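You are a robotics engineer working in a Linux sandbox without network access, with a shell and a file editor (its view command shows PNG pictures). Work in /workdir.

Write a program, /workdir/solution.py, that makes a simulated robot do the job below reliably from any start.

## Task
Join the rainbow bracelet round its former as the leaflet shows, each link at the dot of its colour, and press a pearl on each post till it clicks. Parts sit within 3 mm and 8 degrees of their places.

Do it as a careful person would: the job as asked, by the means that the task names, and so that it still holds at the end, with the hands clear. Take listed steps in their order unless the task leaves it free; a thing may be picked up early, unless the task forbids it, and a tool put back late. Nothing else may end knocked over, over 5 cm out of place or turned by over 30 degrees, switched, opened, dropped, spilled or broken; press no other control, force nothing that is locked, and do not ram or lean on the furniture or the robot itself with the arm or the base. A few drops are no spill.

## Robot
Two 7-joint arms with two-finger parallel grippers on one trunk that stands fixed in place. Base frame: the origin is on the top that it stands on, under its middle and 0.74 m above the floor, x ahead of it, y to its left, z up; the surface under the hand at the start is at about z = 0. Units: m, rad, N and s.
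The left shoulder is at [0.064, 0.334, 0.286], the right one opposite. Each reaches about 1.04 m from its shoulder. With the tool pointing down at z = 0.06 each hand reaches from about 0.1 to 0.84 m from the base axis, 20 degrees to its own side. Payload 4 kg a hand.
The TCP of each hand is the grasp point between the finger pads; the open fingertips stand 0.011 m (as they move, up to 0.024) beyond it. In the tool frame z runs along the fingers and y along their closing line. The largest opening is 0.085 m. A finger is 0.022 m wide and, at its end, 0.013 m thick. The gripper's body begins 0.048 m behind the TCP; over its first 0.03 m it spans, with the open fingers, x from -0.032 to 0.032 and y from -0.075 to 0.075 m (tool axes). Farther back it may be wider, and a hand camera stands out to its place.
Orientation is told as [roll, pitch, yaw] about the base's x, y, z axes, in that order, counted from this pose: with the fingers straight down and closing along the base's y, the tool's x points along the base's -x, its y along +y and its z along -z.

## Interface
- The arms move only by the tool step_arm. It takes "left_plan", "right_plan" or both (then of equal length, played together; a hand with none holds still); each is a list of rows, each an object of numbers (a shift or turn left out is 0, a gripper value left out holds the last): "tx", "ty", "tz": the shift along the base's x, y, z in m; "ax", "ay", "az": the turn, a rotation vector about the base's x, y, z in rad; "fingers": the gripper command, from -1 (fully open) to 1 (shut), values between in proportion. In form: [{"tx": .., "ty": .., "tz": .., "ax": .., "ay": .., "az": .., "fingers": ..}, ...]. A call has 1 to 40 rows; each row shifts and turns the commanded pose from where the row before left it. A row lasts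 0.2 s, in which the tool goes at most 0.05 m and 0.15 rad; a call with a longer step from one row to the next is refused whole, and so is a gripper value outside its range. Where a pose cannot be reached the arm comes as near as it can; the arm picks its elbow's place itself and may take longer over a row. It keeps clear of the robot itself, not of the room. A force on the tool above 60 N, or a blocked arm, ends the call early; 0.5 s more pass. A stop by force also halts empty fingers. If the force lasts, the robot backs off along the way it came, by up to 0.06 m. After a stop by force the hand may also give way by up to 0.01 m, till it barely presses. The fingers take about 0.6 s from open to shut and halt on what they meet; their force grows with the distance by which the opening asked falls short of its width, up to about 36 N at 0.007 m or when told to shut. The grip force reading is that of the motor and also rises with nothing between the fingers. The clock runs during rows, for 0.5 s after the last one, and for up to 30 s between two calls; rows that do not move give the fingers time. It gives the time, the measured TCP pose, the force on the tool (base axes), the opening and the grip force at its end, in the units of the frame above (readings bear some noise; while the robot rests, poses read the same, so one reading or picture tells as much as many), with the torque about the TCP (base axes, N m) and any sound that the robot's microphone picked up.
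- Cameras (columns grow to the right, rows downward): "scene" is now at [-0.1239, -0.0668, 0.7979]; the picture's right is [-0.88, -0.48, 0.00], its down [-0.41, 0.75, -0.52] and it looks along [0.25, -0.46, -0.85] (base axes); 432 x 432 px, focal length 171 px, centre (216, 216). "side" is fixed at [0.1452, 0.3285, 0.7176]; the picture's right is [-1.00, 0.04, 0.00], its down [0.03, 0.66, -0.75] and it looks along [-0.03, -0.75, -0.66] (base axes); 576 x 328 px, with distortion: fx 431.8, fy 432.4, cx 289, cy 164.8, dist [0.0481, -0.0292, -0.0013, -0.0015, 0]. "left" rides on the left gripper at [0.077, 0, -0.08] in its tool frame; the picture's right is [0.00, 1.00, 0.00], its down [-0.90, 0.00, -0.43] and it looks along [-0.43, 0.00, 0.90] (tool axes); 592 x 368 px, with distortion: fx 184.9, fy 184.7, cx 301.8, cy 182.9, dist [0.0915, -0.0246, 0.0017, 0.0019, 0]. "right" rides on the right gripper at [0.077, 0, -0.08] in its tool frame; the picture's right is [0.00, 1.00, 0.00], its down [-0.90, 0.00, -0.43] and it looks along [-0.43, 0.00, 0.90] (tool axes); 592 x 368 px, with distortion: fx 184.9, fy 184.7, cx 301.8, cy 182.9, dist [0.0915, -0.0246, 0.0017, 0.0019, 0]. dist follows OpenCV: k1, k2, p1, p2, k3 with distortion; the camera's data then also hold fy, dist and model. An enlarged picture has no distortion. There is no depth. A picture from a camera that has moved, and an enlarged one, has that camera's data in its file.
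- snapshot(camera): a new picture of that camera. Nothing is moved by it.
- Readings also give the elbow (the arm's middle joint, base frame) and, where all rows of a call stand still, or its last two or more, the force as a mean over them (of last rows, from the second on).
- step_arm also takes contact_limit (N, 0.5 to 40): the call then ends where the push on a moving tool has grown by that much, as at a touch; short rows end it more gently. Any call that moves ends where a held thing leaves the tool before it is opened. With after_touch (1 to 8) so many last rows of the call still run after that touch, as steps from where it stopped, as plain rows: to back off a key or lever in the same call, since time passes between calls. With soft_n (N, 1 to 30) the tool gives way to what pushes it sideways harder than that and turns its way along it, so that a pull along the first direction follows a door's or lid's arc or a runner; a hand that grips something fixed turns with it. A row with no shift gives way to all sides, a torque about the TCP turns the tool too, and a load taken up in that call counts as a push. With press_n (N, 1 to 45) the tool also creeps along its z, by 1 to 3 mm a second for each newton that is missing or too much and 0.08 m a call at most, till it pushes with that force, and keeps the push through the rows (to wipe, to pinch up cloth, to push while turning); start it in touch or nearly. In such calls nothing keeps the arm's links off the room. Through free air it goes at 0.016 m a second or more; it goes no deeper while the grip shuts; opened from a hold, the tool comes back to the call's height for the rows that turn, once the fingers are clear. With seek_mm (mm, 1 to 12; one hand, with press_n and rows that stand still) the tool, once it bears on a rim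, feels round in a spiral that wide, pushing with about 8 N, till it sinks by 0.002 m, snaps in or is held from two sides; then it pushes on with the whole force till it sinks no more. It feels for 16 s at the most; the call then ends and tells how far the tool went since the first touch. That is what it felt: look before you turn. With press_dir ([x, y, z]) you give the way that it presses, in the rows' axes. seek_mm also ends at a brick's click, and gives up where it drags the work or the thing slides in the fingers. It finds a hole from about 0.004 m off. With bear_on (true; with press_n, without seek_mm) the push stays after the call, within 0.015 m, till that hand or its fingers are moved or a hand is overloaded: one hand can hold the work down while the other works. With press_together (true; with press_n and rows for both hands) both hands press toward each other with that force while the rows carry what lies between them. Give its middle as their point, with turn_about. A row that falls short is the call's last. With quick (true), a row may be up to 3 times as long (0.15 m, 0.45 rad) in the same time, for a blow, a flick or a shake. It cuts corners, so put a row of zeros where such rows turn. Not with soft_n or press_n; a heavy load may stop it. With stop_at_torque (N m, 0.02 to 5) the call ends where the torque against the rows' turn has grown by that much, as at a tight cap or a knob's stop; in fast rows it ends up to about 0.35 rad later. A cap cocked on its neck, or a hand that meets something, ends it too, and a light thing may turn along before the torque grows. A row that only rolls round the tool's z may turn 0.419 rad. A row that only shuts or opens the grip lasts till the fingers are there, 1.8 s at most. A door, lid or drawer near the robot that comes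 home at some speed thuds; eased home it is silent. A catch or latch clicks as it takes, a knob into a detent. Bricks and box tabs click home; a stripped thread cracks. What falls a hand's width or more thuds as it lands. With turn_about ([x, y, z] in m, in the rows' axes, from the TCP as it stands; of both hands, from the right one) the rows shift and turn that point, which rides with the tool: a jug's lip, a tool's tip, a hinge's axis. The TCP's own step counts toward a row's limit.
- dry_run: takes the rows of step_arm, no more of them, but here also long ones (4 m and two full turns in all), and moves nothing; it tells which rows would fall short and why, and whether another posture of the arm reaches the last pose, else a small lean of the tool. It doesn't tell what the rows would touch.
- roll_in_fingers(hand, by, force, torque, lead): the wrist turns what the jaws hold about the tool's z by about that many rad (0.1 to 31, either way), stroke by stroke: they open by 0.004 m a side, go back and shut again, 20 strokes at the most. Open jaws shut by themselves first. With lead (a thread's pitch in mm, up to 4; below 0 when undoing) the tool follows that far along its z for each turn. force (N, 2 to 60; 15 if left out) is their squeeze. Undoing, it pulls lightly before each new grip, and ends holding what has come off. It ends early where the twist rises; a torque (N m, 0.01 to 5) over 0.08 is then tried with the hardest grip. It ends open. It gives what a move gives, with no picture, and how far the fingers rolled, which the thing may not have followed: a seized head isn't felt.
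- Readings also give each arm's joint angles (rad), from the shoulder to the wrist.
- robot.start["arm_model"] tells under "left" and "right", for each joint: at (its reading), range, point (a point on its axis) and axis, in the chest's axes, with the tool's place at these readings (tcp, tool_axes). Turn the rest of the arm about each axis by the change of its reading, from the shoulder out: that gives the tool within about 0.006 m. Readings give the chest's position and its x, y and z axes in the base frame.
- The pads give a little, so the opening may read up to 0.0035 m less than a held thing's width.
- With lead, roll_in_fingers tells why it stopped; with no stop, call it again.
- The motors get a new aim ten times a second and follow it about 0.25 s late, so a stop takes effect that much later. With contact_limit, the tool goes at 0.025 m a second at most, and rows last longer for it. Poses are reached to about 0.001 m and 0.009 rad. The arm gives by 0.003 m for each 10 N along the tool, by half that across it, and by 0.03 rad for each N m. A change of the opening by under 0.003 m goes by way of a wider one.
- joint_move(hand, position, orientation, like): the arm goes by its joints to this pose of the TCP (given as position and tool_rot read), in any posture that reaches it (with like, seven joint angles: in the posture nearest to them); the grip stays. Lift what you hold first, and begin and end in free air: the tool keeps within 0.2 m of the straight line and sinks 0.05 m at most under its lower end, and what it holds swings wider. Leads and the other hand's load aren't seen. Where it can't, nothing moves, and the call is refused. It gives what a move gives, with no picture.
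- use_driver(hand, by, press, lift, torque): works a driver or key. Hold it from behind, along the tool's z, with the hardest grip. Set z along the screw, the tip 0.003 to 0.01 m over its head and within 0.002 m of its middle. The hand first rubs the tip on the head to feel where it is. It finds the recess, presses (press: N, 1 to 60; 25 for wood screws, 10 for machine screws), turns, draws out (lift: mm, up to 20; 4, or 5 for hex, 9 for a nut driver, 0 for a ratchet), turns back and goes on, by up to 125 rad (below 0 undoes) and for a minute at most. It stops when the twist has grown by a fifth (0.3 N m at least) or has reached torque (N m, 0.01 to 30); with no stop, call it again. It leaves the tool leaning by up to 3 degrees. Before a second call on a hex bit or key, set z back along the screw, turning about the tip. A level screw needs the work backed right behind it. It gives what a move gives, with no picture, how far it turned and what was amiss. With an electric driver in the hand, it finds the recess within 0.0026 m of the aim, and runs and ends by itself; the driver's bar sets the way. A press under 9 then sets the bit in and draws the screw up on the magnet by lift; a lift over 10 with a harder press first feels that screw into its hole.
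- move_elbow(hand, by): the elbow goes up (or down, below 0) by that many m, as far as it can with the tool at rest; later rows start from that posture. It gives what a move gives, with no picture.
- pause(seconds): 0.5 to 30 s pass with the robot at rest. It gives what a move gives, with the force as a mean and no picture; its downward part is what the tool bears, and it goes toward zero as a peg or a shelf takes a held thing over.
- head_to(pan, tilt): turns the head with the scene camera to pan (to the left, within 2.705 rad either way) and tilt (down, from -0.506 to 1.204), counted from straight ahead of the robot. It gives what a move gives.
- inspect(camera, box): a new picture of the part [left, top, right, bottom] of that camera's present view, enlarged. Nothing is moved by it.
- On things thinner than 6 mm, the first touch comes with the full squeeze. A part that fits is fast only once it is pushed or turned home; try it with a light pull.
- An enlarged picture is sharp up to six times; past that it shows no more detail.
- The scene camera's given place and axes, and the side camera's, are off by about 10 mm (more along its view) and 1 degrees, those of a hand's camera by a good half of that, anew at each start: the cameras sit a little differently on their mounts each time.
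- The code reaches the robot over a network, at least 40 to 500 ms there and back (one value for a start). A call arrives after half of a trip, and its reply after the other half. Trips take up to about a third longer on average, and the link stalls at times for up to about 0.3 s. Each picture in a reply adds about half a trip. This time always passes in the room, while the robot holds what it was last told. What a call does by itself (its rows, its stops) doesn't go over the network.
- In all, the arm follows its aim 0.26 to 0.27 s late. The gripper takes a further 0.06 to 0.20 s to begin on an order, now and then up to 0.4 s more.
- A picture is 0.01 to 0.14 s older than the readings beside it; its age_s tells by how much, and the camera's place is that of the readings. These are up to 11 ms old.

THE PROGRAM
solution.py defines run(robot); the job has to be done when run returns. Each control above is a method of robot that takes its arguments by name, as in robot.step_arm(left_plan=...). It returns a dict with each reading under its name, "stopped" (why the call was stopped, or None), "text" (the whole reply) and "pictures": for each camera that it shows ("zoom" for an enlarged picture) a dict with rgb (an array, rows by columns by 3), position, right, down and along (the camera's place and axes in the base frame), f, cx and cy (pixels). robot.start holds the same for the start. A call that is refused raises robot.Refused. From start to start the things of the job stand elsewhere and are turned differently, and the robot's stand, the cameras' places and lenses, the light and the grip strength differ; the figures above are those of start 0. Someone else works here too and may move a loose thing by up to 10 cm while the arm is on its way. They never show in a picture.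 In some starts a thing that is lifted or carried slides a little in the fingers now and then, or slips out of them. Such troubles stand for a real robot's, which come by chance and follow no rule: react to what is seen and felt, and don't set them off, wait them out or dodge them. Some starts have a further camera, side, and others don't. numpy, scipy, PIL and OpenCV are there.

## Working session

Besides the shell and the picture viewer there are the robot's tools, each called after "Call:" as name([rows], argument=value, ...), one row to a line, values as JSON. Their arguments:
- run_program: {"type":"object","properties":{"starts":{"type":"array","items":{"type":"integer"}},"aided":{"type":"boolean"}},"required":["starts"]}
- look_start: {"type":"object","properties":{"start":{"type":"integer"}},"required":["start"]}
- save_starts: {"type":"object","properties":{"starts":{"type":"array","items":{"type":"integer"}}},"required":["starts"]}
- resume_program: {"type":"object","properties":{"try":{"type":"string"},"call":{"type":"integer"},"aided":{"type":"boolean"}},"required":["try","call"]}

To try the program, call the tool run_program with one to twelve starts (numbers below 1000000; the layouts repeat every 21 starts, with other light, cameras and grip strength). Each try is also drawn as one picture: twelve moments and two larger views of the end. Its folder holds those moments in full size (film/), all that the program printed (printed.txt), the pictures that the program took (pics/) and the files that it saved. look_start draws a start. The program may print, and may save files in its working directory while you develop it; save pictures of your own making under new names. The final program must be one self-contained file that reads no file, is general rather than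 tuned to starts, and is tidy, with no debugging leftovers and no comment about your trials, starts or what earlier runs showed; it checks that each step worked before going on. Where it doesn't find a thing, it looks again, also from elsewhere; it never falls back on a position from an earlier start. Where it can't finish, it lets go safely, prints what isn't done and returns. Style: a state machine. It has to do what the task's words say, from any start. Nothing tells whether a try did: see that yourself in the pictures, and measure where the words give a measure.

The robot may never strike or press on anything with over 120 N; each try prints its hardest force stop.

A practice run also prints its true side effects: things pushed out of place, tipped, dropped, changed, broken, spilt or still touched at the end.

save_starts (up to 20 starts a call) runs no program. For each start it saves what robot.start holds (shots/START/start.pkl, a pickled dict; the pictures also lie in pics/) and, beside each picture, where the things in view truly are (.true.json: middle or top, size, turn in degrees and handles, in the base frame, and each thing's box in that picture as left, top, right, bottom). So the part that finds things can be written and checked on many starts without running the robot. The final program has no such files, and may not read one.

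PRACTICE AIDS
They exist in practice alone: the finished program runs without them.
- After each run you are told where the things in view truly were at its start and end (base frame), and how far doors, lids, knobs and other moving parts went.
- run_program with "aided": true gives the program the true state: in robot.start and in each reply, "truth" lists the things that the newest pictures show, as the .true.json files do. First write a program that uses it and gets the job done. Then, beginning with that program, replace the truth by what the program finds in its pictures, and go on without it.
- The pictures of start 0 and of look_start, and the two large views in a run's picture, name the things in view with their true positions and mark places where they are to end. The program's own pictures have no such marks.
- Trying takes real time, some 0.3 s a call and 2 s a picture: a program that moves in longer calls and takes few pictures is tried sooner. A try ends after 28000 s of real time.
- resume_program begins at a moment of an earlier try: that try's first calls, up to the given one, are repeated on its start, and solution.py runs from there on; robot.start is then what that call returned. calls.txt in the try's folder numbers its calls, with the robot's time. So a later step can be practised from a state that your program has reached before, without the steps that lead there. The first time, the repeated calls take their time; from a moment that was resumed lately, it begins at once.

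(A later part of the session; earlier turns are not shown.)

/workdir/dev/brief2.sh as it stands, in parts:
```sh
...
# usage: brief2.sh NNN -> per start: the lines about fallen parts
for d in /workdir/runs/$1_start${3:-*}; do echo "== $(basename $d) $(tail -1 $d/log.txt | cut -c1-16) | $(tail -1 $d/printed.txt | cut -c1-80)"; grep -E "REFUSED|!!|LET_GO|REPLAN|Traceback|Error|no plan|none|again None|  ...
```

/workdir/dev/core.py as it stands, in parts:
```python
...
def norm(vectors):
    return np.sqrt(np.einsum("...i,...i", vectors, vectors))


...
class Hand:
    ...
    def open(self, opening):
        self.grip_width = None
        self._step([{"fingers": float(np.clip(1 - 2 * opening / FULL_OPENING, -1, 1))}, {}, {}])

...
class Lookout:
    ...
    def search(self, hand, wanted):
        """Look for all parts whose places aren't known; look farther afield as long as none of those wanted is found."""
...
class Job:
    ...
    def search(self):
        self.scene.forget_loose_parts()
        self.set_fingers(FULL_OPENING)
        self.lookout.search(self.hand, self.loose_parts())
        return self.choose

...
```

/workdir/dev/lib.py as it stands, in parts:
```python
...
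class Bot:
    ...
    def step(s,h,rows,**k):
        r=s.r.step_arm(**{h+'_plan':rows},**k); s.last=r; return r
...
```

View /workdir/my/a.png

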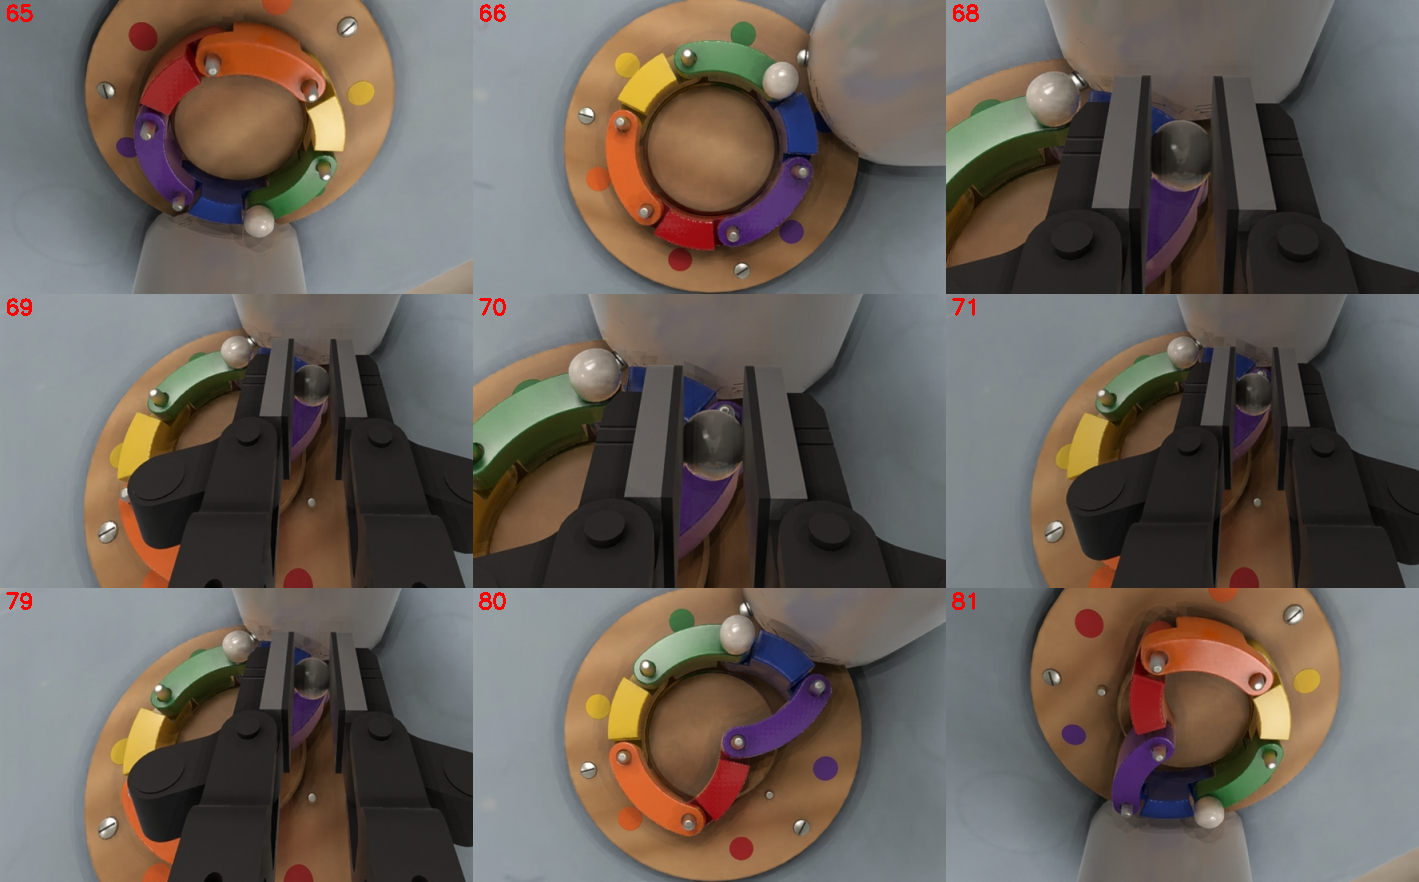

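```bash
cd /workdir; awk '/637.4 c320 ALIGN/{c++} c>=1' runs/033_start75/log.txt | grep -v identify | cut -c1-230 | sed -n 1,70p
```

```text
 637.4 c320 ALIGN l pearl 1
 638.5 c322   in fingers moved [-2.1  0.6  2.5] [-1.3  5.2 -1.1] open 12.8 v70 [0.69 0.71 0.72 0.72 0.76 0.74 0.71 0.73]
 638.5 c323   ring re 1.0/0.0 ye 0.3/0.1 bl 0.6/-0.0 [68, 71] 0.47 0.61 0.57 0.3s
 638.5 c323 SET_DOWN l pearl 1
 643.0 c324   feel 4.0 reached False off [-0.6  0.2  2. ] [-0.2 -0.   0. ] F [0.4 0.1 0.7] open 12.8
 643.0 c325     < step_arm stopped:  heard: snap
 645.0 c325   feel 14.0 reached False off [-0.8  0.1 12.5] [-0.1  0.4 -0.1] F [-0.8  0.1  0.5] open 12.8
 645.0 c325 RELEASE l pearl 1
 648.6 c327 INSPECT l pearl 1
 649.7 c329   ring re 0.8/0.1 or 0.4/0.2 ye 0.6/-0.1 gr? 1.0/-0.0 bl 0.7/0.2 pu 0.6/0.5 pe 0.3/0.1 pe 0.4/0.5 pe 0.6/-0.0 pe 0.4/0.3 [72] 0.72 0.80 0.58 0.39 0.59 0.72 0.87 0.94 0.91 0.93 0.5s
 649.7 c329 CHOOSE l pearl 1
 649.7 c329   plan left seat w13 tilt 0 lean -30 drop 0 cost 0.67 1.5s
 649.7 c329 APPROACH l pearl 2
 659.1 c334   again (325.0 -345.2 6.0 | -0.0 0.0 60.0) was (325.5 -345.6 6.0 | -0.0 -0.0 60.0) v73 [0.99]
 659.1 c334 PICK l pearl 2
 662.4 c335   feel 4.0 reached True off [-0.  -0.5  0.7] [ 0.1 -0.   0.2] F [-0.6  1.  -0.3] open 21.7
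 664.0 c336   gripped 12.9
 666.3 c337 CARRY l pearl 2
 669.8 c339 ALIGN l pearl 2
 671.0 c341   in fingers moved [ 0.3  0.3 -0. ] [0.  0.3 0. ] open 12.9 v74 [0.71 0.73 0.73 0.74 0.73 0.67 0.73 0.73]
 671.0 c342   ring re 0.3/0.0 ye 0.2/0.3 bl 0.6/0.3 [72, 75] 0.52 0.56 0.57 0.3s
 671.0 c342 SET_DOWN l pearl 2
 675.5 c343   feel 4.0 reached False off [0.2 0.1 5.6] [ 0.   0.1 -0.1] F [0.1 0.5 1.1] open 12.9
 675.5 c344     < step_arm stopped:  heard: snap
 677.7 c344   feel 14.0 reached False off [ 0.  -0.1 12.9] [-0.2  0.2 -0.1] F [-0.9  1.7  1.2] open 12.9
 677.7 c344 RELEASE l pearl 2
 681.1 c346 INSPECT l pearl 2
 682.3 c348   ring re 0.7/0.0 or 0.3/0.3 ye 0.5/-0.1 gr? 1.0/-0.0 bl 0.7/0.4 pu 1.1/0.2 pe 0.4/-0.1 pe 0.7/0.1 pe 1.0/0.1 pe 0.4/0.4 pe 0.8/0.3 [76] 0.50 0.86 0.69 0.44 0.59 0.52 0.97 0.99 0.92 0.97 0.98 0.5s
 682.3 c348 CHOOSE l pearl 2
 682.3 c348   plan left seat w13 tilt 0 lean -30 drop 0 cost 0.56 1.1s
 682.3 c348 APPROACH l pearl 3
 691.4 c353   again (378.5 -429.6 6.0 | -0.0 0.0 90.0) was (379.3 -430.5 6.0 | -0.0 0.0 90.0) v77 [0.99]
 691.4 c353 PICK l pearl 3
 694.7 c354   feel 4.0 reached True off [ 0.1 -0.6  0.2] [-0.  0.  0.] F [ 0.1 -0.2  0. ] open 21.5
 696.1 c355   gripped 12.6
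 698.4 c356 CARRY l pearl 3
 703.1 c358 ALIGN l pearl 3
 704.2 c360   in fingers moved [ 1.  -0.  -2.3] [ -1.8 -16.6  -1.4] open 12.6 v78 [0.72 0.73 0.75 0.74 0.72 0.73 0.73 0.73]
 704.2 c361   ring re? 0.7/0.0 ye 0.3/-0.1 bl 0.7/-0.0 [76, 79] 0.42 0.71 0.59 0.4s
 704.2 c361 SET_DOWN l pearl 3
 708.5 c362   feel 4.0 reached False off [ 0.4 -0.1 13.9] [ 0.1 -0.   0.3] F [ 0.3 -0.3  0.7] open 12.6
 710.2 c363 ALIGN l pearl 3
 711.3 c365   in fingers moved [-0.1 -0.   0.2] [-0.1  0.5 -0.1] open 12.6 v80 [0.75]
 711.3 c366   ring re? 0.7/0.0 ye 0.2/-0.0 bl 1.1/-0.0 [81] 0.00 0.82 0.62 0.2s
 711.3 c366 SET_DOWN l pearl 3
 715.1 c367   feel 4.0 reached False off [1.  0.5 8.2] [ 0.2  0.1 -0.3] F [0.3 0.4 1.4] open 12.6
 717.0 c368 ALIGN l pearl 3
 718.1 c370   in fingers moved [-0.1 -0.   0.1] [-0.1  0.2 -0.1] open 12.6 v82 [0.77]
 718.1 c371   ring re? 0.7/0.0 ye 0.8/-0.0 bl 0.4/0.0 [83] 0.00 0.81 0.60 0.2s
 718.1 c371 SET_DOWN l pearl 3
 721.8 c372   feel 4.0 reached False off [-0.3  0.1  8.6] [-0.2  0.   0.2] F [0.8 2.1 0.2] open 12.6
 723.7 c373 ALIGN l pearl 3
 724.8 c375   in fingers moved [-0.1 -0.   0.1] [-0.1  0.2 -0.1] open 12.6 v84 [0.72 0.71 0.74 0.72 0.73 0.73 0.70 0.74]
 724.8 c376   ring re? 0.7/0.0 ye 1.0/-0.0 bl 0.5/-0.0 [85] 0.00 0.73 0.61 0.2s
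 724.8 c376 SET_DOWN l pearl 3
 728.6 c377   feel 4.0 reached False off [ 0.4 -0.4 14.5] [-0.1 -0.1  0.2] F [ 0.2 -0.2  1. ] open 12.6
 730.2 c378 ALIGN l pearl 3
 731.5 c380   in fingers moved [-0.  0.  0.] [-0.1  0.2 -0.1] open 12.6 v86 [0.74]
 731.5 c381   ring re? 0.7/0.0 ye 0.7/-0.0 bl 0.4/0.0 [87] 0.00 0.80 0.62 0.2s
 731.5 c381 SET_DOWN l pearl 3
 735.2 c382   feel 4.0 reached False off [0.2 0.1 8.1] [-0.1  0.1 -0.3] F [-0.5  1.   1.8] open 12.6
 737.0 c383 ALIGN l pearl 3
 738.2 c385   in fingers moved [-0.  0.  0.] [-0.  0. -0.] open 12.6 v88 [0.75]
 738.2 c386   ring re? 0.7/0.0 ye 1.0/-0.0 bl 1.0/0.0 [89] 0.00 0.72 0.61 0.2s
 738.2 c386 SET_DOWN l pearl 3
 741.9 c387   feel 4.0 reached False off [-0.1  1.   8.2] [ 0.3 -0.2  0.2] F [0.1 1.7 1.2] open 12.6
 743.8 c388 LET_GO l pearl 3
 743.8 c388   redirect 84 True STAGE tilt 0 drop 5.0 cost 0.3
 752.0 c391   feel 4.0 reached False off [ 0.9  0.3 29.1] [-0.1 -0.  -0.1] F [-0.7  0.2  0.2] open 12.6
 753.5 c392 RECOVER l pearl 3
```

```bash
cd /workdir; grep -h -A1 REFUSED runs/02[6-9]*/log.txt runs/03*/log.txt | cut -c1-250 | head -40; grep -c REFUSED runs/02[6-9]*/log.txt runs/03*/log.txt | grep -v ":0"
```

```text
 433.4 c189   REFUSED joint_move it found no way there; nothing moved
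 433.4 c189      from [1.018, 0.852, -0.03, 1.698, -1.714, 0.517, 0.806] to [1.133, 0.847, -0.011, 1.78, -2.289, 0.424, -0.506] open 0.0409 (261.4 -317.9 94.7 | 132.3 -3.0 -15.0) (255.7 -330.3 87.4 | 180.0 48.9 90.0)
--
3163.4 c1667   REFUSED joint_move it found no way there; nothing moved
3163.4 c1667      from [1.21, 1.363, 0.024, 0.18, 0.11, 1.494, 2.246] to [1.312, 0.748, 0.068, 1.663, -0.228, -0.102, 0.651] open 0.0128 (366.6 -365.5 76.2 | 179.9 9.8 162.0) (292.0 -356.7 152.4 | -151.8 -40.3 -107.8)
--
 610.5 c281   REFUSED joint_move it found no way there; nothing moved
 610.5 c281      from [1.463, 0.641, 0.031, 1.777, -1.799, -0.278, 1.058] to [1.014, 0.976, 0.0, 1.356, -1.027, 0.976, 2.31] open 0.0126 (229.5 -295.9 154.0 | 161.7 -37.2 -28.2) (195.6 -304.9 89.6 | -167.8 -44.5 -156.4)
runs/030_start47/log.txt:1
runs/031_start51/log.txt:1
runs/033_start83/log.txt:1
```

```bash
cd /workdir; cat > dev/t40.py <<'E'
import glob,re,numpy as np
for f in sorted(glob.glob('/workdir/runs/02[0-9]_*/log.txt')+glob.glob('/workdir/runs/03*/log.txt')):
    L=open(f).read().splitlines(); step=''; prev=None
    for i,l in enumerate(L):
        m=re.search(r' (ALIGN|RECOVER) . (.*)',l)
        if m: step=m.group(2); st=m.group(1)
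        if ' PICK ' in l: first=True
        m=re.search(r'in fingers moved \[(.*?)\] \[(.*?)\] open ([\d.]+) (v\d+) \[(.*?)\]',l)
        if m:
            d=np.array(m.group(1).split(),float); r=np.array(m.group(2).split(),float)
            if np.linalg.norm(d)>1.6 or np.abs(r).max()>4:
                nxt=[x for x in L[i+1:i+6] if 'feel' in x or 'REPLAN' in x][:1]
                print(f.split('/')[-2],step[:8],d,r,m.group(3),m.group(4),m.group(5)[:24],'|',re.sub(r'.*reached|\] \[.*','',nxt[0]) if nxt else '')
E
python3 dev/t40.py | cut -c1-170
```

```text
020_start24 purple l [-2.6 -0.1 -0.2] [ 2.1 -2.8 -2.6] 48.1 v43 0.44 0.84 0.33 0.82 0.42 |  True off [-0.2  0.1 -1.4
021_start25 yellow l [1.5 0.1 0.7] [-0.3 -0.3 -0.2] 40.8 v58 0.51 0.86 0.86 0.45 0.86 |  False off [-0.6 -0.1  3.9
021_start31 green li [-4.1  0.6  2.6] [ 4.8 -3.7 -6.7] 47.4 v47 0.19 0.61 0.46 0.33 0.41 |  True off [-0.   0.4  0.4
021_start31 pearl 3 [ 0.5  0.6 -0.9] [ -0.2 -17.4  -0. ] 12.9 v86 0.67 0.75 0.79 0.66 0.70 |  False off [-0.   0.4  5.4
021_start34 purple l [-0.8  0.8  2.5] [0.8 2.2 1.6] 14.0 v72 0.59 0.84 0.35 0.33 0.85 |  False off [-0.1 -0.5 22.1
021_start37 green li [-0.5 -0.4  0.7] [-0.3  4.4  0.1] 48.1 v51 0.76 |  True off [-0.5 -0.1  0.5
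021_start39 purple l [-0.7  1.  -1.4] [-3.   1.2  1. ] 14.7 v62 0.28 0.91 0.35 0.88 0.53 |  False off [-0.2 -0.2  4. 
026_start29 yellow l [ 0.7 -0.1  1.6] [-0.   0.1 -0. ] 40.8 v23 0.86 |  False off [ 0.1 -0.1  3.5
026_start35 pearl 1 [-1.2  0.1  1.5] [ -0.1 -12.7   0. ] 12.8 v60 0.64 0.68 0.73 0.61 0.70 |  False off [0.7 0.  9.9
026_start62 blue lin [-0.8  0.9 -1.1] [0.8 0.6 0.1] 40.8 v96 0.80 |  False off [-0.3 -0.1  4. 
028_start24 pearl 1 [-3.   0.5  3.8] [-1.8  6.5 -0.1] 12.9 v137 0.67 0.75 0.73 0.72 0.77 |  True off [ 0.4 -0.3  0.4
028_start29 pearl 1 [-1.1  0.1  2.1] [ 1.6 -5.5  0.8] 12.8 v38 0.67 0.78 0.81 0.81 0.79 |  True off [ 0.8 -0.5  0.3
028_start33 green li [-0.2 -0.8 -0.6] [ 7.9 -1.1  9.2] 46.6 v41 0.68 0.85 0.85 |  False off [-0.4  0.2  4.3
028_start54 purple l [-0.6  0.3 -1.9] [-1.5 -0.1  0.7] 14.5 v43 0.53 0.89 0.88 |  False off [-1.1 -0.4  4.6
028_start62 blue lin [-1.   0.8  1.1] [-0.1 -0.3  0.2] 40.5 v40 0.87 0.87 0.87 |  True off [-0.1 -0.3  3.3
030_start47 yellow l [ 0.5 -1.2 -1.6] [ 0.9  1.  -0.7] 12.9 v61 0.75 0.79 0.80 |  False off [-0.9 -0.   4.2
030_start47 orange l [-1.1 -0.2 -1.3] [-1.  -0.6  0.1] 48.1 v93 0.59 0.89 0.89 |  True off [-0.5  0.2  0.5
030_start48 orange l [-2.1  0.2  1.4] [-0.2  0.7  0.4] 48.0 v61 0.84 0.84 0.84 |  True off [-0.3  0.1 -0.5
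030_start48 orange l [-0.9  0.   2.7] [-1.3  4.5 -1.3] 14.1 v66 0.67 0.69 0.68 0.76 0.20 |  603.6 c264 REPLAN r orange link
030_start48 pearl 6 [-2.1  0.2  2.5] [ 0.4 12.2  0.2] 12.9 v111 0.70 0.73 0.71 0.81 0.73 |  956.7 c434 REPLAN l pearl 6
030_start48 pearl 6 [-1.7 -0.   2.1] [ -0.5 -12.1  -0.3] 12.9 v113 0.50 0.77 0.76 0.75 0.77 |  True off [0.  0.9 1.1
030_start48 pearl 2 [-3.4  0.   3.6] [-0.5 16.4 -0.1] 12.9 v127 0.68 0.68 0.68 0.68 0.70 |  True off [ 0.8 -0.6  1.9
030_start49 blue lin [-2.1  0.8  0.9] [ 0.6 -0.7 -3.4] 13.6 v20 0.63 0.74 0.74 |  False off [ 0.1 -0.2  3.4
030_start49 purple l [-2.   0.5 -0.6] [-0.2 -1.8  0.4] 47.9 v117 0.21 0.76 0.76 |  True off [ 0.2 -0.1 -0. 
030_start49 pearl 1 [-0.2  0.5 -0.3] [-0.1 11.2 -1.2] 12.4 v256 0.66 0.79 0.77 0.80 0.78 | 1478.5 c774 REPLAN l pearl 1
030_start49 pearl 1 [-4.3  0.5  5.1] [-0.5 -7.5  0. ] 13.1 v285 0.66 0.85 0.86 0.85 0.88 |  True off [-0.   0.6 -0.6
031_start51 pearl 6 [-3.9 -0.1  3. ] [ 0.7 -3.3 -0.1] 12.1 v306 0.58 0.71 0.69 0.63 0.71 | 1699.6 c940 REPLAN r pearl 6
031_start51 pearl 3 [-4.9  0.   3.4] [ -0.1 -11.7   0. ] 12.8 v348 0.63 0.74 0.77 0.75 0.76 |  True off [-0.1  0.4  0.1
031_start51 pearl 3 [-4.3 -0.   5.3] [-0.5 14.4  0.3] 12.9 v353 0.59 0.66 0.67 0.74 0.68 |  True off [-0.5  0.1 -0. 
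031_start51 pearl 3 [-2.6 -0.   3.6] [ -0.3 -11.2   0.1] 12.9 v418 0.66 0.80 0.81 0.79 0.81 |  True off [ 0.3 -0.2  0. 
031_start51 pearl 1 [-4.3 -0.1  3.5] [-0.4 -7.3  0.2] 12.9 v489 0.62 0.71 0.73 0.68 0.73 |  True off [-0.2  0.5 -1.1
031_start51 pearl 1 [-3.2 -0.   2.8] [ 0.2 -0.5 -0.5] 12.9 v499 0.65 0.76 0.74 0.63 0.77 |  True off [-0.5  0.5  0.2
031_start51 pearl 1 [-3.2 -0.1  1.9] [-0.3  1.6 -1.2] 12.8 v554 0.67 0.79 0.80 0.73 0.81 |  True off [ 0.4 -0.8 -0.2
031_start51 pearl 2 [-0.7  0.   3.6] [-0.2  0.4 -0. ] 12.6 v573 0.31 0.83 0.83 0.68 0.85 |  True off [-0.2  0.   0.5
031_start51 pearl 2 [-1.3  0.1  2.7] [-4.  -5.9  0.4] 13.1 v578 0.69 0.76 0.76 0.69 0.76 | 3529.8 c1808 REPLAN r pearl 2
031_start51 pearl 2 [-2.8 -0.   3.6] [ 0.1 -8.5 -0.1] 12.6 v597 0.65 0.74 0.76 0.70 0.75 |  True off [-0.2 -0.1 -0.1
031_start52 yellow l [-0.9 -0.3  1.9] [ 0.6 -2.   1.8] 40.9 v46 0.80 0.81 0.81 |  True off [-0.1  0.6  1.4
031_start52 purple l [-0.5 -0.6  1.5] [ 1.2 -0.   0.5] 47.9 v62 0.85 0.85 0.86 |  True off [ 1.  -0.4 -1.5
031_start52 pearl 2 [-1.8 -0.2  2.9] [-3.9 15.   3.5] 12.7 v135 0.67 0.73 0.70 0.79 0.72 | 1120.4 c509 REPLAN l pearl 2
033_start75 orange l [-1.4 -0.  -1.5] [-2.  -0.5 -0.6] 47.8 v38 0.16 0.91 0.91 |  287.3 c147 REPLAN r orange link
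033_start75 pearl 1 [-2.1  0.6  2.5] [-1.3  5.2 -1.1] 12.8 v70 0.69 0.71 0.72 0.72 0.76 |  False off [-0.6  0.2  2. 
033_start75 pearl 3 [ 1.  -0.  -2.3] [ -1.8 -16.6  -1.4] 12.6 v78 0.72 0.73 0.75 0.74 0.72 |  False off [ 0.4 -0.1 13.9
```

```bash
cd /workdir; cat > dev/t41.py <<'E'
import glob,re,numpy as np,collections
S=collections.defaultdict(list); low=[]
for f in sorted(glob.glob('/workdir/runs/02[6-9]_*/log.txt')+glob.glob('/workdir/runs/03*/log.txt')):
    L=open(f).read().splitlines(); st=''
    for i,l in enumerate(L):
        m=re.search(r'c\d+ ([A-Z_]+) ',l)
        if m: st=m.group(1)
        m=re.search(r'  ring (.*) \[([\d, ]+)\] (.*) [\d.]+s',l)
        if m and st in('INSPECT_CLOSELY',):
            t=m.group(1).split(); sc=list(map(float,m.group(3).split())); n=len(t)//2; sc=sc[-n:]
            for k in range(n):
                a,b=map(float,t[2*k+1].split('/')); S[t[2*k][:2]].append((sc[k],a,b))
                if sc[k]<(0.8 if t[2*k][:2]=='pe' else 0.52) or a>1.6 or abs(b)>1.1: low.append((f.split('/')[-2],l.split()[0],t[2*k],t[2*k+1],sc[k],m.group(2)))
for k,v in S.items(): v=np.array(v); print(k,len(v),np.percentile(v[:,0],[0,2,10,50,90]).round(2),np.percentile(v[:,1],[50,90,99]).round(1),np.percentile(v[:,2],[1,50,90,99]).round(1))
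for x in low: print(*x)
E
python3 dev/t41.py
```

```text
re 180 [0.15 0.62 0.67 0.71 0.78] [0.4 0.6 1.1] [-0.9 -0.1  0.4  0.6]
bl 167 [0.18 0.51 0.59 0.64 0.72] [0.5 0.7 0.9] [-0.8 -0.1  0.3  0.8]
ye 162 [0.62 0.68 0.71 0.76 0.83] [0.5 0.7 0.8] [-0.9  0.   0.5  0.7]
or 154 [0.58 0.75 0.8  0.83 0.85] [0.6 0.9 1.1] [-0.9  0.1  0.5  0.8]
gr 154 [0.41 0.48 0.49 0.57 0.67] [0.6 0.9 1.1] [-1.   0.   0.5  0.8]
pu 153 [0.11 0.54 0.58 0.7  0.76] [0.6 1.  1.6] [-0.8  0.2  0.5  0.9]
pe 457 [0.5  0.58 0.9  0.96 0.98] [0.4 0.8 2.1] [-0.9  0.1  1.2  1.5]
026_start29 529.1 gr 0.9/-1.4 0.68 61, 62
026_start33 834.5 pe 0.5/1.5 0.97 101, 102
026_start33 877.1 pe 0.4/1.2 0.97 103, 104
026_start33 1560.2 gr 1.1/-0.4 0.49 177, 178
026_start35 706.3 re 2.1/-0.0 0.62 69, 70
026_start35 706.3 or 0.8/-1.3 0.81 69, 70
026_start37 891.6 gr 0.8/0.5 0.51 87, 88
026_start41 928.4 gr 1.2/0.1 0.49 81, 82
026_start54 1027.4 gr 0.4/-0.1 0.47 96, 97
028_start24 1492.8 pe 1.9/-0.1 0.51 140, 141
028_start24 1522.0 pe 1.8/-0.4 0.54 142, 143
028_start24 1549.7 pe 2.0/-0.5 0.6 144, 145
028_start24 1578.5 pe 2.0/-0.2 0.55 146, 147
028_start24 1606.0 pe 2.2/-0.4 0.58 148, 149
028_start24 1634.8 pu 1.7/0.1 0.69 150, 151
028_start24 1634.8 pe 2.1/-0.3 0.53 150, 151
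028_start24 1662.3 pe 2.3/-0.1 0.54 152, 153
028_start24 1690.5 pe 2.2/-0.3 0.53 154, 155
028_start24 1718.2 pe 2.1/-0.4 0.58 156, 157
028_start24 1746.5 pe 1.8/-0.5 0.58 158, 159
028_start24 1774.1 pe 2.0/-0.3 0.6 160, 161
028_start24 1820.9 pe 2.3/-0.3 0.58 163, 164
028_start24 2222.1 pe 2.0/-0.2 0.5 209, 210
028_start33 742.8 pe 0.7/1.2 0.97 66, 67
028_start33 742.8 pe 0.4/1.4 0.93 66, 67
028_start33 779.7 gr 0.8/0.6 0.5 68, 69
028_start33 779.7 pe 0.5/1.3 0.96 68, 69
028_start33 779.7 pe 0.1/1.4 0.92 68, 69
028_start33 816.5 pe 0.8/1.3 0.96 70, 71
028_start33 816.5 pe 0.4/1.4 0.93 70, 71
028_start33 853.9 pe 0.7/1.4 0.96 72, 73
028_start33 853.9 pe 0.2/1.5 0.92 72, 73
028_start33 890.9 gr 0.2/0.2 0.51 74, 75
028_start33 965.6 pe 0.6/1.6 0.96 78, 79
028_start33 965.6 pe 0.3/1.6 0.92 78, 79
028_start33 1048.5 gr 0.8/0.7 0.5 84, 85
028_start33 1048.5 pe 0.2/1.5 0.98 84, 85
028_start33 1048.5 pe 0.6/1.3 0.97 84, 85
028_start33 1151.4 gr 0.6/0.4 0.48 91, 92
028_start33 1151.4 pe 0.4/1.3 0.97 91, 92
028_start33 1443.9 gr 0.7/0.9 0.48 137, 138
028_start33 1443.9 pe 0.4/1.4 0.96 137, 138
028_start54 604.2 pe 0.8/1.3 0.95 56, 57
028_start54 751.2 pe 0.8/1.3 0.96 64, 65
028_start54 787.9 pe 0.9/1.2 0.96 66, 67
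028_start54 921.1 pe 0.7/1.2 0.96 74, 75
028_start54 921.1 pe 0.2/1.3 0.98 74, 75
028_start54 1000.8 gr 0.7/0.2 0.48 80, 81
028_start54 1000.8 pe 0.8/1.5 0.96 80, 81
028_start54 1000.8 pe 0.4/1.4 0.89 80, 81
028_start54 1037.1 gr 0.8/0.3 0.49 82, 83
028_start54 1037.1 pe 0.4/1.2 0.89 82, 83
028_start54 1073.3 gr 0.7/0.2 0.49 84, 85
028_start54 1073.3 pe 0.3/1.2 0.9 84, 85
028_start54 1109.9 gr 0.2/0.3 0.48 86, 87
028_start54 1109.9 pe 0.8/1.2 0.97 86, 87
028_start54 1109.9 pe 0.4/1.3 0.9 86, 87
028_start54 1146.3 gr 0.6/-0.1 0.5 88, 89
028_start54 1182.7 gr 0.7/0.1 0.49 90, 91
028_start54 1219.0 gr 0.7/0.3 0.5 92, 93
028_start54 1255.5 gr 0.8/0.4 0.5 94, 95
028_start54 1255.5 pe 0.8/1.5 0.97 94, 95
028_start54 1255.5 pe 0.7/1.5 0.9 94, 95
028_start54 1291.5 gr 0.9/-0.0 0.49 96, 97
028_start54 1327.8 gr 0.4/-0.0 0.51 98, 99
028_start54 1364.1 gr 0.8/0.0 0.5 100, 101
028_start54 1431.9 gr 0.6/0.1 0.48 106, 107
028_start54 1461.5 gr 0.4/-0.4 0.49 108, 109
028_start54 1491.5 gr 0.5/-0.2 0.49 110, 111
028_start54 1520.7 gr 0.6/-0.0 0.49 112, 113
028_start54 1550.3 gr 0.7/-0.2 0.49 114, 115
028_start54 1579.9 gr 0.7/0.1 0.47 116, 117
028_start54 1579.9 pe 0.7/1.2 0.97 116, 117
028_start54 1579.9 pe 0.6/1.2 0.91 116, 117
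028_start54 1609.3 gr 0.5/-0.2 0.49 118, 119
028_start54 1638.6 gr 0.5/0.3 0.48 120, 121
028_start54 1638.6 pe 0.6/1.3 0.96 120, 121
028_start54 1638.6 pe 0.4/1.3 0.91 120, 121
028_start54 1668.7 gr 0.5/0.2 0.49 122, 123
028_start54 1698.2 gr 0.3/-0.2 0.48 124, 125
028_start54 1728.0 gr 0.5/0.4 0.49 126, 127
028_start54 1866.8 gr 0.8/0.2 0.5 138, 139
028_start54 1899.1 gr 0.8/0.3 0.51 140, 141
028_start54 1899.1 pe 0.3/1.2 0.9 140, 141
028_start54 1929.1 gr 0.9/0.5 0.49 142, 143
028_start54 1929.1 pe 0.6/1.2 0.86 142, 143
028_start54 1962.0 gr 0.7/-0.1 0.51 144, 145
029_start23 493.2 pe 0.4/1.5 0.91 56, 57
029_start23 532.2 pe 0.3/1.4 0.89 62, 63
029_start23 545.5 pe 0.3/1.6 0.89 64, 65
029_start23 558.6 pe 0.2/1.3 0.9 66, 67
029_start23 571.6 pe 0.3/1.2 0.91 68, 69
029_start23 584.5 pe 0.3/1.4 0.89 70, 71
029_start23 597.7 pe 0.4/1.3 0.89 72, 73
029_start23 610.6 pe 0.3/1.2 0.91 74, 75
029_start23 680.6 pe 0.3/1.4 0.9 86, 87
029_start23 680.6 pe 0.5/1.4 0.96 86, 87
029_start23 694.0 pe 0.3/1.2 0.9 88, 89
029_start23 694.0 pe 0.5/1.2 0.96 88, 89
029_start23 732.9 pe 0.2/1.2 0.9 94, 95
029_start23 732.9 pe 0.4/1.2 0.96 94, 95
029_start23 785.6 pe 0.4/1.4 0.9 102, 103
029_start23 785.6 pe 0.5/1.5 0.96 102, 103
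029_start23 799.1 pe 0.2/1.2 0.9 104, 105
029_start23 799.1 pe 0.2/1.2 0.96 104, 105
030_start48 1141.0 gr 0.4/-0.3 0.49 130, 131
031_start47 978.5 ye 0.4/-1.2 0.7 123, 124
031_start47 978.5 pe 0.3/-1.5 0.91 123, 124
031_start47 978.5 pe 0.5/-1.4 0.92 123, 124
031_start51 1302.9 pu 2.8/0.4 0.78 216, 217
031_start51 1721.9 bl 0.5/-0.1 0.5 307, 308
031_start51 2588.0 bl 0.6/0.1 0.49 432, 433
031_start51 3553.9 gr 0.9/0.2 0.5 579, 580
031_start51 3553.9 bl 0.6/-0.0 0.5 579, 580
033_start75 531.9 gr 0.7/0.0 0.5 59, 60
033_start75 775.8 gr? 1.0/-0.0 0.41 90, 91
033_start83 704.5 re? 0.5/0.2 0.15 80, 81
033_start83 704.5 or 0.5/3.6 0.58 80, 81
033_start83 704.5 bl? 0.3/0.2 0.18 80, 81
033_start83 704.5 pu? 0.5/0.8 0.11 80, 81
033_start83 704.5 pe 2.3/0.8 0.93 80, 81
```

```bash
cd /workdir; grep -E "REFUSED|!!|LET_GO|REPLAN|no plan|none|again None|  examine|STAGE|DRAG|gripped|heard: [^s]" runs/031_start51/log.txt | sed -E 's/ c[0-9]+ +/ /; s/\(([-0-9.]+ [-0-9.]+ [-0-9.]+) \|[^)]*\)/(\1)/; s/ v[0-9]+ +/ /; s/\[\(.(pe|br)., /[/; s/ [0-9.]+s$//; s/examine ([a-z]+) \[[^]]*\]/ex \1/' | cut -c1-120 | head -150
```

```text
 150.3 gripped 13.2
 156.6 !! Hindered forced drop
 232.7 ex blue (213.7 -364.7 8.4) tilt 102 best 0.75 [[0.203, -0.375, 0.007], 102)]
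 232.7 plan right STAGE (255.6 -408.6 0.4) w41 tilt 0 lean -60 drop 0 cost 6.31
 252.3 gripped 43.4
 253.7 !! Hindered the fingers did not close on the blue part as planned
 312.0 ex blue (213.2 -364.1 8.3) tilt 102 best 0.73 [[0.203, -0.375, 0.007], 102)]
 312.0 plan right STAGE (255.6 -408.6 0.4) w41 tilt 0 lean -60 drop 0 cost 8.39
 331.7 gripped 10.8
 333.3 !! Hindered the fingers did not close on the blue part as planned
 398.8 ex blue (220.2 -355.3 8.1) tilt 102 best 0.79 [[0.208, -0.363, 0.007], 102)]
 398.8 plan left STAGE (255.6 -328.6 10.3) w41 tilt 105 lean 10 drop 0 cost 8.40
 417.2 plan left STAGE (255.6 -328.6 10.3) w41 tilt 105 lean 10 drop 0 cost 8.37
 444.0 gripped 40.8
 450.7 !! Hindered the part has slipped from its grip
 517.9 ex blue (204.0 -339.7 11.2) tilt 90 best 0.72 [[0.218, -0.337, 0.008], 90)]
 517.9 plan left STAGE (235.6 -448.6 0.4) w41 tilt 0 lean -40 drop 0 cost 6.63
 533.4 gripped 40.9
 586.3 ex blue (237.0 -446.4 0.2) tilt 0 best 0.75 [[0.236, -0.448, 0.015], 0)]
 594.4 again None was (237.0 -446.4 0.2) [0.00]
 598.9 ex blue None tilt False best 0 []
 647.6 gripped 41.1
 702.4 gripped 13.7
 750.1 gripped 14.3
 785.1 gripped 47.8
 849.6 gripped 14.0
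 882.8 gripped 12.5
 920.4 gripped 13.0
 926.9 !! Hindered forced drop
 988.0 ex pearl (217.5 -187.4 17.1) tilt 180 best 0.97 [[0.217, -0.188, 0.011], 180)]
1002.3 gripped 12.6
1010.3 !! Hindered forced drop
1064.9 ex pearl (217.5 -187.4 17.0) tilt 180 best 0.86 [[0.217, -0.188, 0.011], 180)]
1080.4 ex pearl (137.6 -255.2 23.9) tilt 82 best 0.94 [[0.141, -0.26, 0.024], 85)]
1080.4 no plan
1080.4 DRAG r pearl 4
1095.4 no plan
1095.4 DRAG l pearl 4
1154.7 ex pearl (142.6 -259.5 29.0) tilt 132 best 0.93 [[0.145, -0.263, 0.025], 126)]
1154.7 no plan
1154.7 DRAG l pearl 4
1201.5 ex pearl None tilt False best 0.45 [[0.149, -0.267, 0.024], 180)]
1228.2 ex pearl (217.6 -187.9 16.2) tilt 180 best 0.99 [[0.217, -0.188, 0.011], 180)]
1254.8 ex pearl (148.9 -267.6 30.1) tilt 180 best 0.97 [[0.149, -0.267, 0.024], 180)]
1278.4 gripped 13.0
1287.3 !! Hindered forced drop
1334.1 ex pearl (217.4 -187.8 16.7) tilt 180 best 0.98 [[0.217, -0.188, 0.011], 180)]
1360.8 ex pearl (148.7 -267.8 29.8) tilt 180 best 0.96 [[0.149, -0.267, 0.024], 180)]
1382.5 ex pearl None tilt False best 0.52 [[0.147, -0.236, 0.023], 0)]
1399.8 ex pearl None tilt False best 0.31 [[0.147, -0.236, 0.023], 0)]
1428.2 ex pearl (224.0 -373.1 12.0) tilt 180 best 0.93 [[0.224, -0.373, 0.006], 180)]
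1445.9 gripped 12.7
1468.6 plan right STAGE (295.6 -368.6 8.7) w13 tilt 105 lean -50 drop 4 cost 12.20
1488.9 plan right STAGE (295.6 -368.6 8.7) w13 tilt 105 lean -50 drop 4 cost 12.20
1505.0 !! Hindered the fingers did not close on the pearl part as planned
1561.4 ex pearl (217.5 -187.4 16.9) tilt 180 best 0.93 [[0.217, -0.188, 0.011], 180)]
1577.2 ex pearl (144.4 -265.0 23.9) tilt 78 best 0.84 [[0.149, -0.267, 0.024], 180)]
1592.5 ex pearl None tilt False best 0.49 [[0.147, -0.236, 0.023], 0)]
1608.5 ex pearl None tilt False best 0.35 [[0.147, -0.236, 0.023], 0)]
1630.1 ex pearl (224.1 -372.6 11.9) tilt 180 best 0.95 [[0.224, -0.373, 0.006], 180)]
1630.1 no plan
1630.1 DRAG r pearl 6
1677.5 ex pearl (159.6 -267.2 29.0) tilt 130 best 0.97 [[0.155, -0.268, 0.025], 126)]
1677.5 plan right STAGE (295.6 -368.6 8.7) w13 tilt 105 lean -40 drop 0 cost 10.62
1691.2 gripped 13.3
1699.6 REPLAN r pearl 6
1699.6 LET_GO r pearl 6
1772.4 ex pearl (217.4 -187.5 16.8) tilt 180 best 0.95 [[0.217, -0.188, 0.011], 180)]
1785.5 ex pearl (224.0 -372.4 11.6) tilt 180 best 0.9 [[0.224, -0.373, 0.006], 180)]
1799.4 ex pearl (294.4 -376.4 6.6) tilt 88 best 0.83 [[0.294, -0.371, 0.006], 86)]
1816.7 again None was (156.8 -111.1 5.3) [0.85]
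1841.5 ex pearl (156.9 -111.1 5.3) tilt 0 best 0.91 [[0.157, -0.111, 0.011], 0)]
1862.6 gripped 12.8
1886.2 plan right STAGE (355.6 -368.6 1.3) w13 tilt 12 lean -60 drop 4 cost 7.54
1928.0 gripped 12.8
1985.7 ex pearl (363.6 -373.0 5.8) tilt 82 best 0.9 [[0.368, -0.376, 0.006], 86)]
1985.7 plan right STAGE (315.6 -428.6 1.3) w13 tilt 12 lean -50 drop 4 cost 7.04
2021.6 gripped 12.9
2067.2 ex pearl (320.9 -429.3 0.2) tilt 0 best 0.81 [[0.321, -0.429, 0.006], 0)]
2089.8 gripped 12.9
2094.2 !! Hindered the part has slipped from its grip
2096.2 !! Hindered stopped in row 1 (right hand): the held thing left the tool; the commanded pose is now the measured o
2167.7 ex pearl (217.5 -187.4 17.1) tilt 180 best 0.91 [[0.217, -0.188, 0.011], 180)]
2180.9 ex pearl (224.0 -372.6 11.5) tilt 180 best 0.97 [[0.224, -0.373, 0.006], 180)]
2240.6 ex pearl None tilt False best 0.28 [[0.147, -0.236, 0.023], 0)]
2240.6 plan right STAGE (255.5 -109.0 8.6) w13 tilt 105 lean -50 drop 4 cost 11.26
2271.4 gripped 13.3
2313.5 ex pearl (254.8 -105.1 6.9) tilt 98 best 0.8 [[0.258, -0.11, 0.006], 85)]
2313.5 plan right STAGE (195.5 -49.0 2.1) w13 tilt 22 lean -60 drop 4 cost 8.80
2340.2 gripped 12.9
2383.1 ex pearl (189.2 -38.3 6.3) tilt 87 best 0.8 [[0.183, -0.037, 0.006], 86)]
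2383.1 plan left STAGE (95.6 -168.6 2.7) w13 tilt 30 lean -10 drop 4 cost 8.25
2411.9 plan left STAGE (95.6 -168.6 2.7) w13 tilt 30 lean -10 drop 4 cost 8.24
2448.0 gripped 12.8
2491.7 ex pearl (98.6 -169.5 0.8) tilt 0 best 0.95 [[0.099, -0.169, 0.006], 0)]
2507.5 gripped 12.8
2525.6 plan right STAGE (295.6 -368.6 8.7) w13 tilt 105 lean -60 drop 4 cost 11.66
2552.5 plan right STAGE (295.6 -368.6 8.7) w13 tilt 105 lean -60 drop 4 cost 11.65
2573.1 gripped 12.7
2575.6 !! Hindered the part has slipped from its grip
2649.2 ex pearl None tilt False best 0.33 [[0.147, -0.236, 0.023], 0)]
2692.8 ex pearl (223.8 -384.1 11.8) tilt 180 best 0.79 [[0.224, -0.384, 0.006], 180)]
2720.9 ex pearl None tilt False best 0.24 [[0.147, -0.236, 0.023], 0)]
2720.9 plan right STAGE (295.5 -369.0 8.6) w13 tilt 105 lean -50 drop 4 cost 11.60
2741.7 gripped 12.6
2785.0 ex pearl (289.3 -363.0 5.8) tilt 84 best 0.87 [[0.286, -0.368, 0.006], 85)]
2785.0 plan right STAGE (315.6 -368.6 1.3) w13 tilt 12 lean -60 drop 4 cost 7.81
2802.9 gripped 12.9
2847.2 ex pearl (341.8 -372.3 11.7) tilt 180 best 0.81 [[0.342, -0.373, 0.006], 180)]
2847.2 plan right STAGE (335.6 -368.6 8.7) w13 tilt 105 lean -60 drop 4 cost 10.73
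2871.2 gripped 12.3
2913.9 ex pearl (340.9 -365.1 7.5) tilt 105 best 0.8 [[0.34, -0.371, 0.006], 85)]
2913.9 plan right STAGE (335.6 -368.6 2.7) w13 tilt 30 lean -60 drop 4 cost 8.48
2931.1 gripped 12.9
2976.0 ex pearl None tilt False best 0.82 []
3036.9 ex pearl (377.7 -369.2 6.4) tilt 83 best 0.9 [[0.372, -0.367, 0.006], 85)]
3053.7 ex pearl None tilt False best 0.49 [[0.147, -0.236, 0.023], 0)]
3098.9 ex pearl (305.6 -540.3 11.8) tilt 180 best 0.85 [[0.305, -0.541, 0.006], 180)]
3098.9 plan left STAGE (355.6 -368.6 1.3) w13 tilt 12 lean 10 drop 4 cost 7.03
3121.0 plan left STAGE (355.6 -368.6 1.3) w13 tilt 12 lean 10 drop 4 cost 7.07
3161.0 gripped 12.8
3163.4 REFUSED joint_move it found no way there; nothing moved
3204.4 ex pearl (350.1 -362.0 6.2) tilt 83 best 0.94 [[0.351, -0.356, 0.006], 85)]
3204.4 plan left STAGE (275.6 -388.6 1.3) w13 tilt 12 lean 10 drop 4 cost 7.07
3242.9 gripped 12.7
3293.5 ex pearl (275.4 -388.4 -0.0) tilt 0 best 0.92 [[0.275, -0.388, 0.006], 0)]
3306.9 gripped 12.6
3326.5 plan right STAGE (295.6 -528.6 8.7) w13 tilt 105 lean -60 drop 4 cost 10.42
3354.3 plan right STAGE (295.5 -509.0 8.6) w13 tilt 105 lean -60 drop 4 cost 10.52
3382.5 gripped 13.2
3424.9 ex pearl (297.7 -505.8 7.6) tilt 107 best 0.85 [[0.294, -0.511, 0.006], 85)]
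3424.9 plan right STAGE (275.5 -469.0 2.7) w13 tilt 30 lean -60 drop 4 cost 8.72
3442.5 gripped 12.6
3486.1 ex pearl (293.8 -478.0 11.8) tilt 180 best 0.91 [[0.294, -0.478, 0.006], 180)]
3486.1 plan right STAGE (275.5 -449.0 8.6) w13 tilt 105 lean 10 drop 4 cost 11.14
3515.1 gripped 13.1
3529.8 REPLAN r pearl 2
3529.8 LET_GO r pearl 2
3598.0 ex pearl (247.1 -436.1 5.8) tilt 82 best 0.79 [[0.25, -0.432, 0.006], 85)]
3598.0 plan right STAGE (295.6 -408.6 1.3) w13 tilt 12 lean -50 drop 4 cost 7.43
3614.9 gripped 12.6
3658.2 ex pearl (299.5 -411.6 -0.1) tilt 0 best 0.88 [[0.299, -0.412, 0.006], 0)]
3681.0 gripped 13.0
```

```bash
cd /workdir; grep -A7 " DRAG " runs/031_start47/log.txt | grep -E "stroke|touch|feel [28]|examine p|!!" | sed -E 's/ c[0-9]+ +/ /' | cut -c1-170 | head -48; grep -A7 " DRAG " runs/031_start51/log.txt | grep -E "stroke|touch|feel [28]|examine p|!!" | sed -E 's/ c[0-9]+ +/ /' | cut -c1-170 | head -20
```

```text
 881.4 stroke [-20.8  12.    0. ]
 881.4 touch left (164.0 -266.7 51.4 | 180.0 30.0 135.0) 1.7s
 892.0 stroke [-20.8  12.    0. ]
 892.0 touch left (163.4 -267.1 51.5 | 180.0 30.0 135.0) 1.5s
 918.9 feel 2.0 reached False off [-0.4 -0.6  3.3] [-0.1  0.   0.1] F [0.1 0.1 0.7] open 0.0
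 922.5 feel 8.0 reached True off [0.8 1.2 0. ] [0. 0. 0.] F [ 0.2 -0.4 -0.1] open 0.0
 955.8 examine pearl [ 160. -270.   25.] (168.8 -276.4 23.8 | -0.0 82.9 -17.1) tilt 83 best 0.92 v122 [('pe', [0.174, -0.278, 0.024], 86)] 3.4s
 955.8 stroke [-17.  17.   0.]
 955.8 !! Hindered the fingertips can't get at the pearl part
1032.0 stroke [-17.  17.   0.]
1032.0 touch left (167.3 -268.1 53.2 | 180.0 22.5 125.0) 1.5s
1053.0 feel 2.0 reached False off [-0.5 -0.1  3.2] [-0.1  0.2  0. ] F [-0.2  0.4  0.8] open 0.1
1056.6 feel 8.0 reached True off [ 1.2 -0.1  0.3] [ 0.2 -0.4 -0. ] F [-0.2  1.2 -0.3] open 0.1
1084.2 examine pearl [ 162. -266.   25.] (166.4 -282.4 23.4 | -0.0 82.3 -11.8) tilt 82 best 0.91 v144 [('pe', [0.172, -0.284, 0.024], 85)] 3.4s
1119.8 stroke [-17.  17.   0.]
1119.8 touch left (160.4 -269.9 49.9 | 180.0 30.0 130.0) 1.6s
1137.1 feel 2.0 reached False off [-0.8  0.3  3.2] [ 0.1  0.1 -0. ] F [ 0.   0.1 -0.4] open 0.0
1140.8 feel 8.0 reached True off [ 0.9 -0.7  0.8] [0. 0. 0.] F [-0.5 -0.6  0. ] open 0.0
1174.5 examine pearl [ 160. -272.   24.] (166.4 -281.7 24.1 | -0.0 84.0 -12.3) tilt 84 best 0.93 v151 [('pe', [0.172, -0.283, 0.024], 85)] 3.3s
1174.5 stroke [-17.  17.   0.]
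1174.5 touch left (160.5 -269.4 50.6 | 180.0 30.0 130.0) 1.6s
1193.8 feel 2.0 reached False off [0.3 0.1 3.3] [-0.3  0.  -0.1] F [ 0.4 -0.3  0.4] open 0.0
1197.4 feel 8.0 reached True off [ 0.4 -0.2 -0.1] [0. 0. 0.] F [ 0.1 -0.4  0. ] open 0.0
1230.6 examine pearl [ 160. -271.   25.] (166.0 -281.7 23.7 | 0.0 83.6 -11.1) tilt 84 best 0.93 v154 [('pe', [0.172, -0.283, 0.024], 85)] 3.4s
1230.6 stroke [-17.  17.   0.]
1230.6 touch left (161.4 -268.4 50.1 | 180.0 30.0 125.0) 1.5s
1250.6 feel 2.0 reached False off [-0.3  0.5  3.7] [-0.1 -0.2  0.2] F [-0.6  1.4  0.9] open 0.0
1254.2 feel 8.0 reached True off [-0.  -0.7  0.6] [0. 0. 0.] F [0.2 0.3 0.6] open 0.0
1287.7 examine pearl [ 160. -271.   24.] (165.7 -281.9 23.1 | 0.0 82.4 -12.5) tilt 82 best 0.92 v157 [('pe', [0.171, -0.283, 0.024], 85)] 3.4s
1287.7 stroke [-17.  17.   0.]
1287.7 touch left (161.0 -268.6 49.6 | 180.0 30.0 125.0) 1.7s
1307.7 feel 2.0 reached False off [ 0.6 -0.1  4.4] [ 0.1  0.2 -0.1] F [0.3 0.7 0. ] open 0.0
1311.3 feel 8.0 reached True off [-0.4 -0.6  0.7] [-0.1 -0.1  0. ] F [-0.5  0.5 -0.4] open 0.0
1341.3 examine pearl [ 159. -271.   24.] (164.7 -287.3 23.6 | 0.0 82.4 -1.6) tilt 82 best 0.93 v160 [('pe', [0.17, -0.287, 0.024], 85)] 3.6s
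1341.3 stroke [-12.   20.8   0. ]
1341.3 touch left (159.5 -274.6 50.6 | 180.0 30.0 130.0) 2.2s
1361.3 feel 2.0 reached False off [0.  0.1 3.6] [-0. -0. -0.] F [-1.9 -0.9  0. ] open 0.0
1364.9 feel 8.0 reached True off [ 1.1 -1.  -0.1] [0. 0. 0.] F [-0.3  0.6  0.3] open 0.0
1394.8 examine pearl [ 162. -273.   24.] (164.6 -287.3 23.5 | -0.0 82.5 -2.0) tilt 83 best 0.91 v163 [('pe', [0.17, -0.287, 0.024], 85)] 3.4s
1394.8 stroke [-12.   20.8   0. ]
1394.8 touch left (159.4 -274.6 50.5 | 180.0 30.0 130.0) 2.2s
1414.6 feel 2.0 reached False off [-0.6  0.1  3.4] [ 0.1 -0.2 -0.1] F [-0.3  0.2  0.5] open 0.0
1418.2 feel 8.0 reached True off [ 1.  -0.6  0.3] [-0.2  0.4  0. ] F [-0.1  0.1  0.4] open 0.0
1452.2 examine pearl [ 162. -273.   24.] (174.6 -273.6 28.3 | 180.0 48.4 133.4) tilt 132 best 0.93 v166 [('pe', [0.178, -0.277, 0.025], 127)] 3.4s
1452.2 stroke [-23.2   6.2   0. ]
1452.2 !! Hindered the fingertips can't get at the pearl part
1570.0 stroke [-23.2   6.2   0. ]
1570.0 !! Hindered the fingertips can't get at the pearl part
1080.4 stroke [23.2 -6.2  0. ]
1080.4 touch left (152.4 -262.4 53.5 | 180.0 22.5 -15.0) 1.7s
1095.4 stroke [ 20.8 -12.    0. ]
1095.4 touch left (151.8 -264.8 53.4 | 180.0 22.5 -25.0) 1.8s
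1121.3 feel 2.0 reached False off [0.2 0.  3.7] [ 0.2  0.1 -0.3] F [ 0.3 -0.6  1.5] open 0.1
1124.7 feel 8.0 reached True off [-0.1  0.1 -0.7] [-0.   0.   0.1] F [-0.3  0.1 -0.1] open 0.1
1154.7 examine pearl [ 156. -268.   25.] (142.6 -259.5 29.0 | 180.0 47.9 125.1) tilt 132 best 0.93 v197 [('pe', [0.145, -0.263, 0.025], 126)] 3.7s
1154.7 stroke [10.4 -6.   0. ]
1154.7 touch left (152.9 -258.4 55.6 | 180.0 15.0 30.0) 2.5s
1173.1 feel 2.0 reached False off [-0.1 -0.2  3.2] [ 0.1 -0.1 -0.1] F [-0.7  0.1  0.7] open 0.0
1175.3 feel 8.0 reached True off [-0.2  0.2 -1.1] [0.1 0.1 0.1] F [-0.2  0.4  1. ] open 0.0
1201.5 examine pearl [ 152. -267.   25.] None tilt False best 0.45 v200 [('pe', [0.149, -0.267, 0.024], 180)] 3.4s
1630.1 stroke [12.  0.  0.]
1630.1 touch right (158.3 -252.0 50.2 | 180.0 37.5 60.0) 2.4s
1652.2 feel 2.0 reached False off [ 0.5 -0.3  3. ] [ 0.1  0.  -0.3] F [-0.6 -0.7  1.1] open 0.0
1654.7 feel 8.0 reached True off [0.3 0.4 0.2] [0. 0. 0.] F [-0.2 -0.6  0.3] open 0.0
1677.5 examine pearl [ 158. -268.   25.] (159.6 -267.2 29.0 | 180.0 50.0 1.8) tilt 130 best 0.97 v304 [('pe', [0.155, -0.268, 0.025], 126)] 3.5s
```

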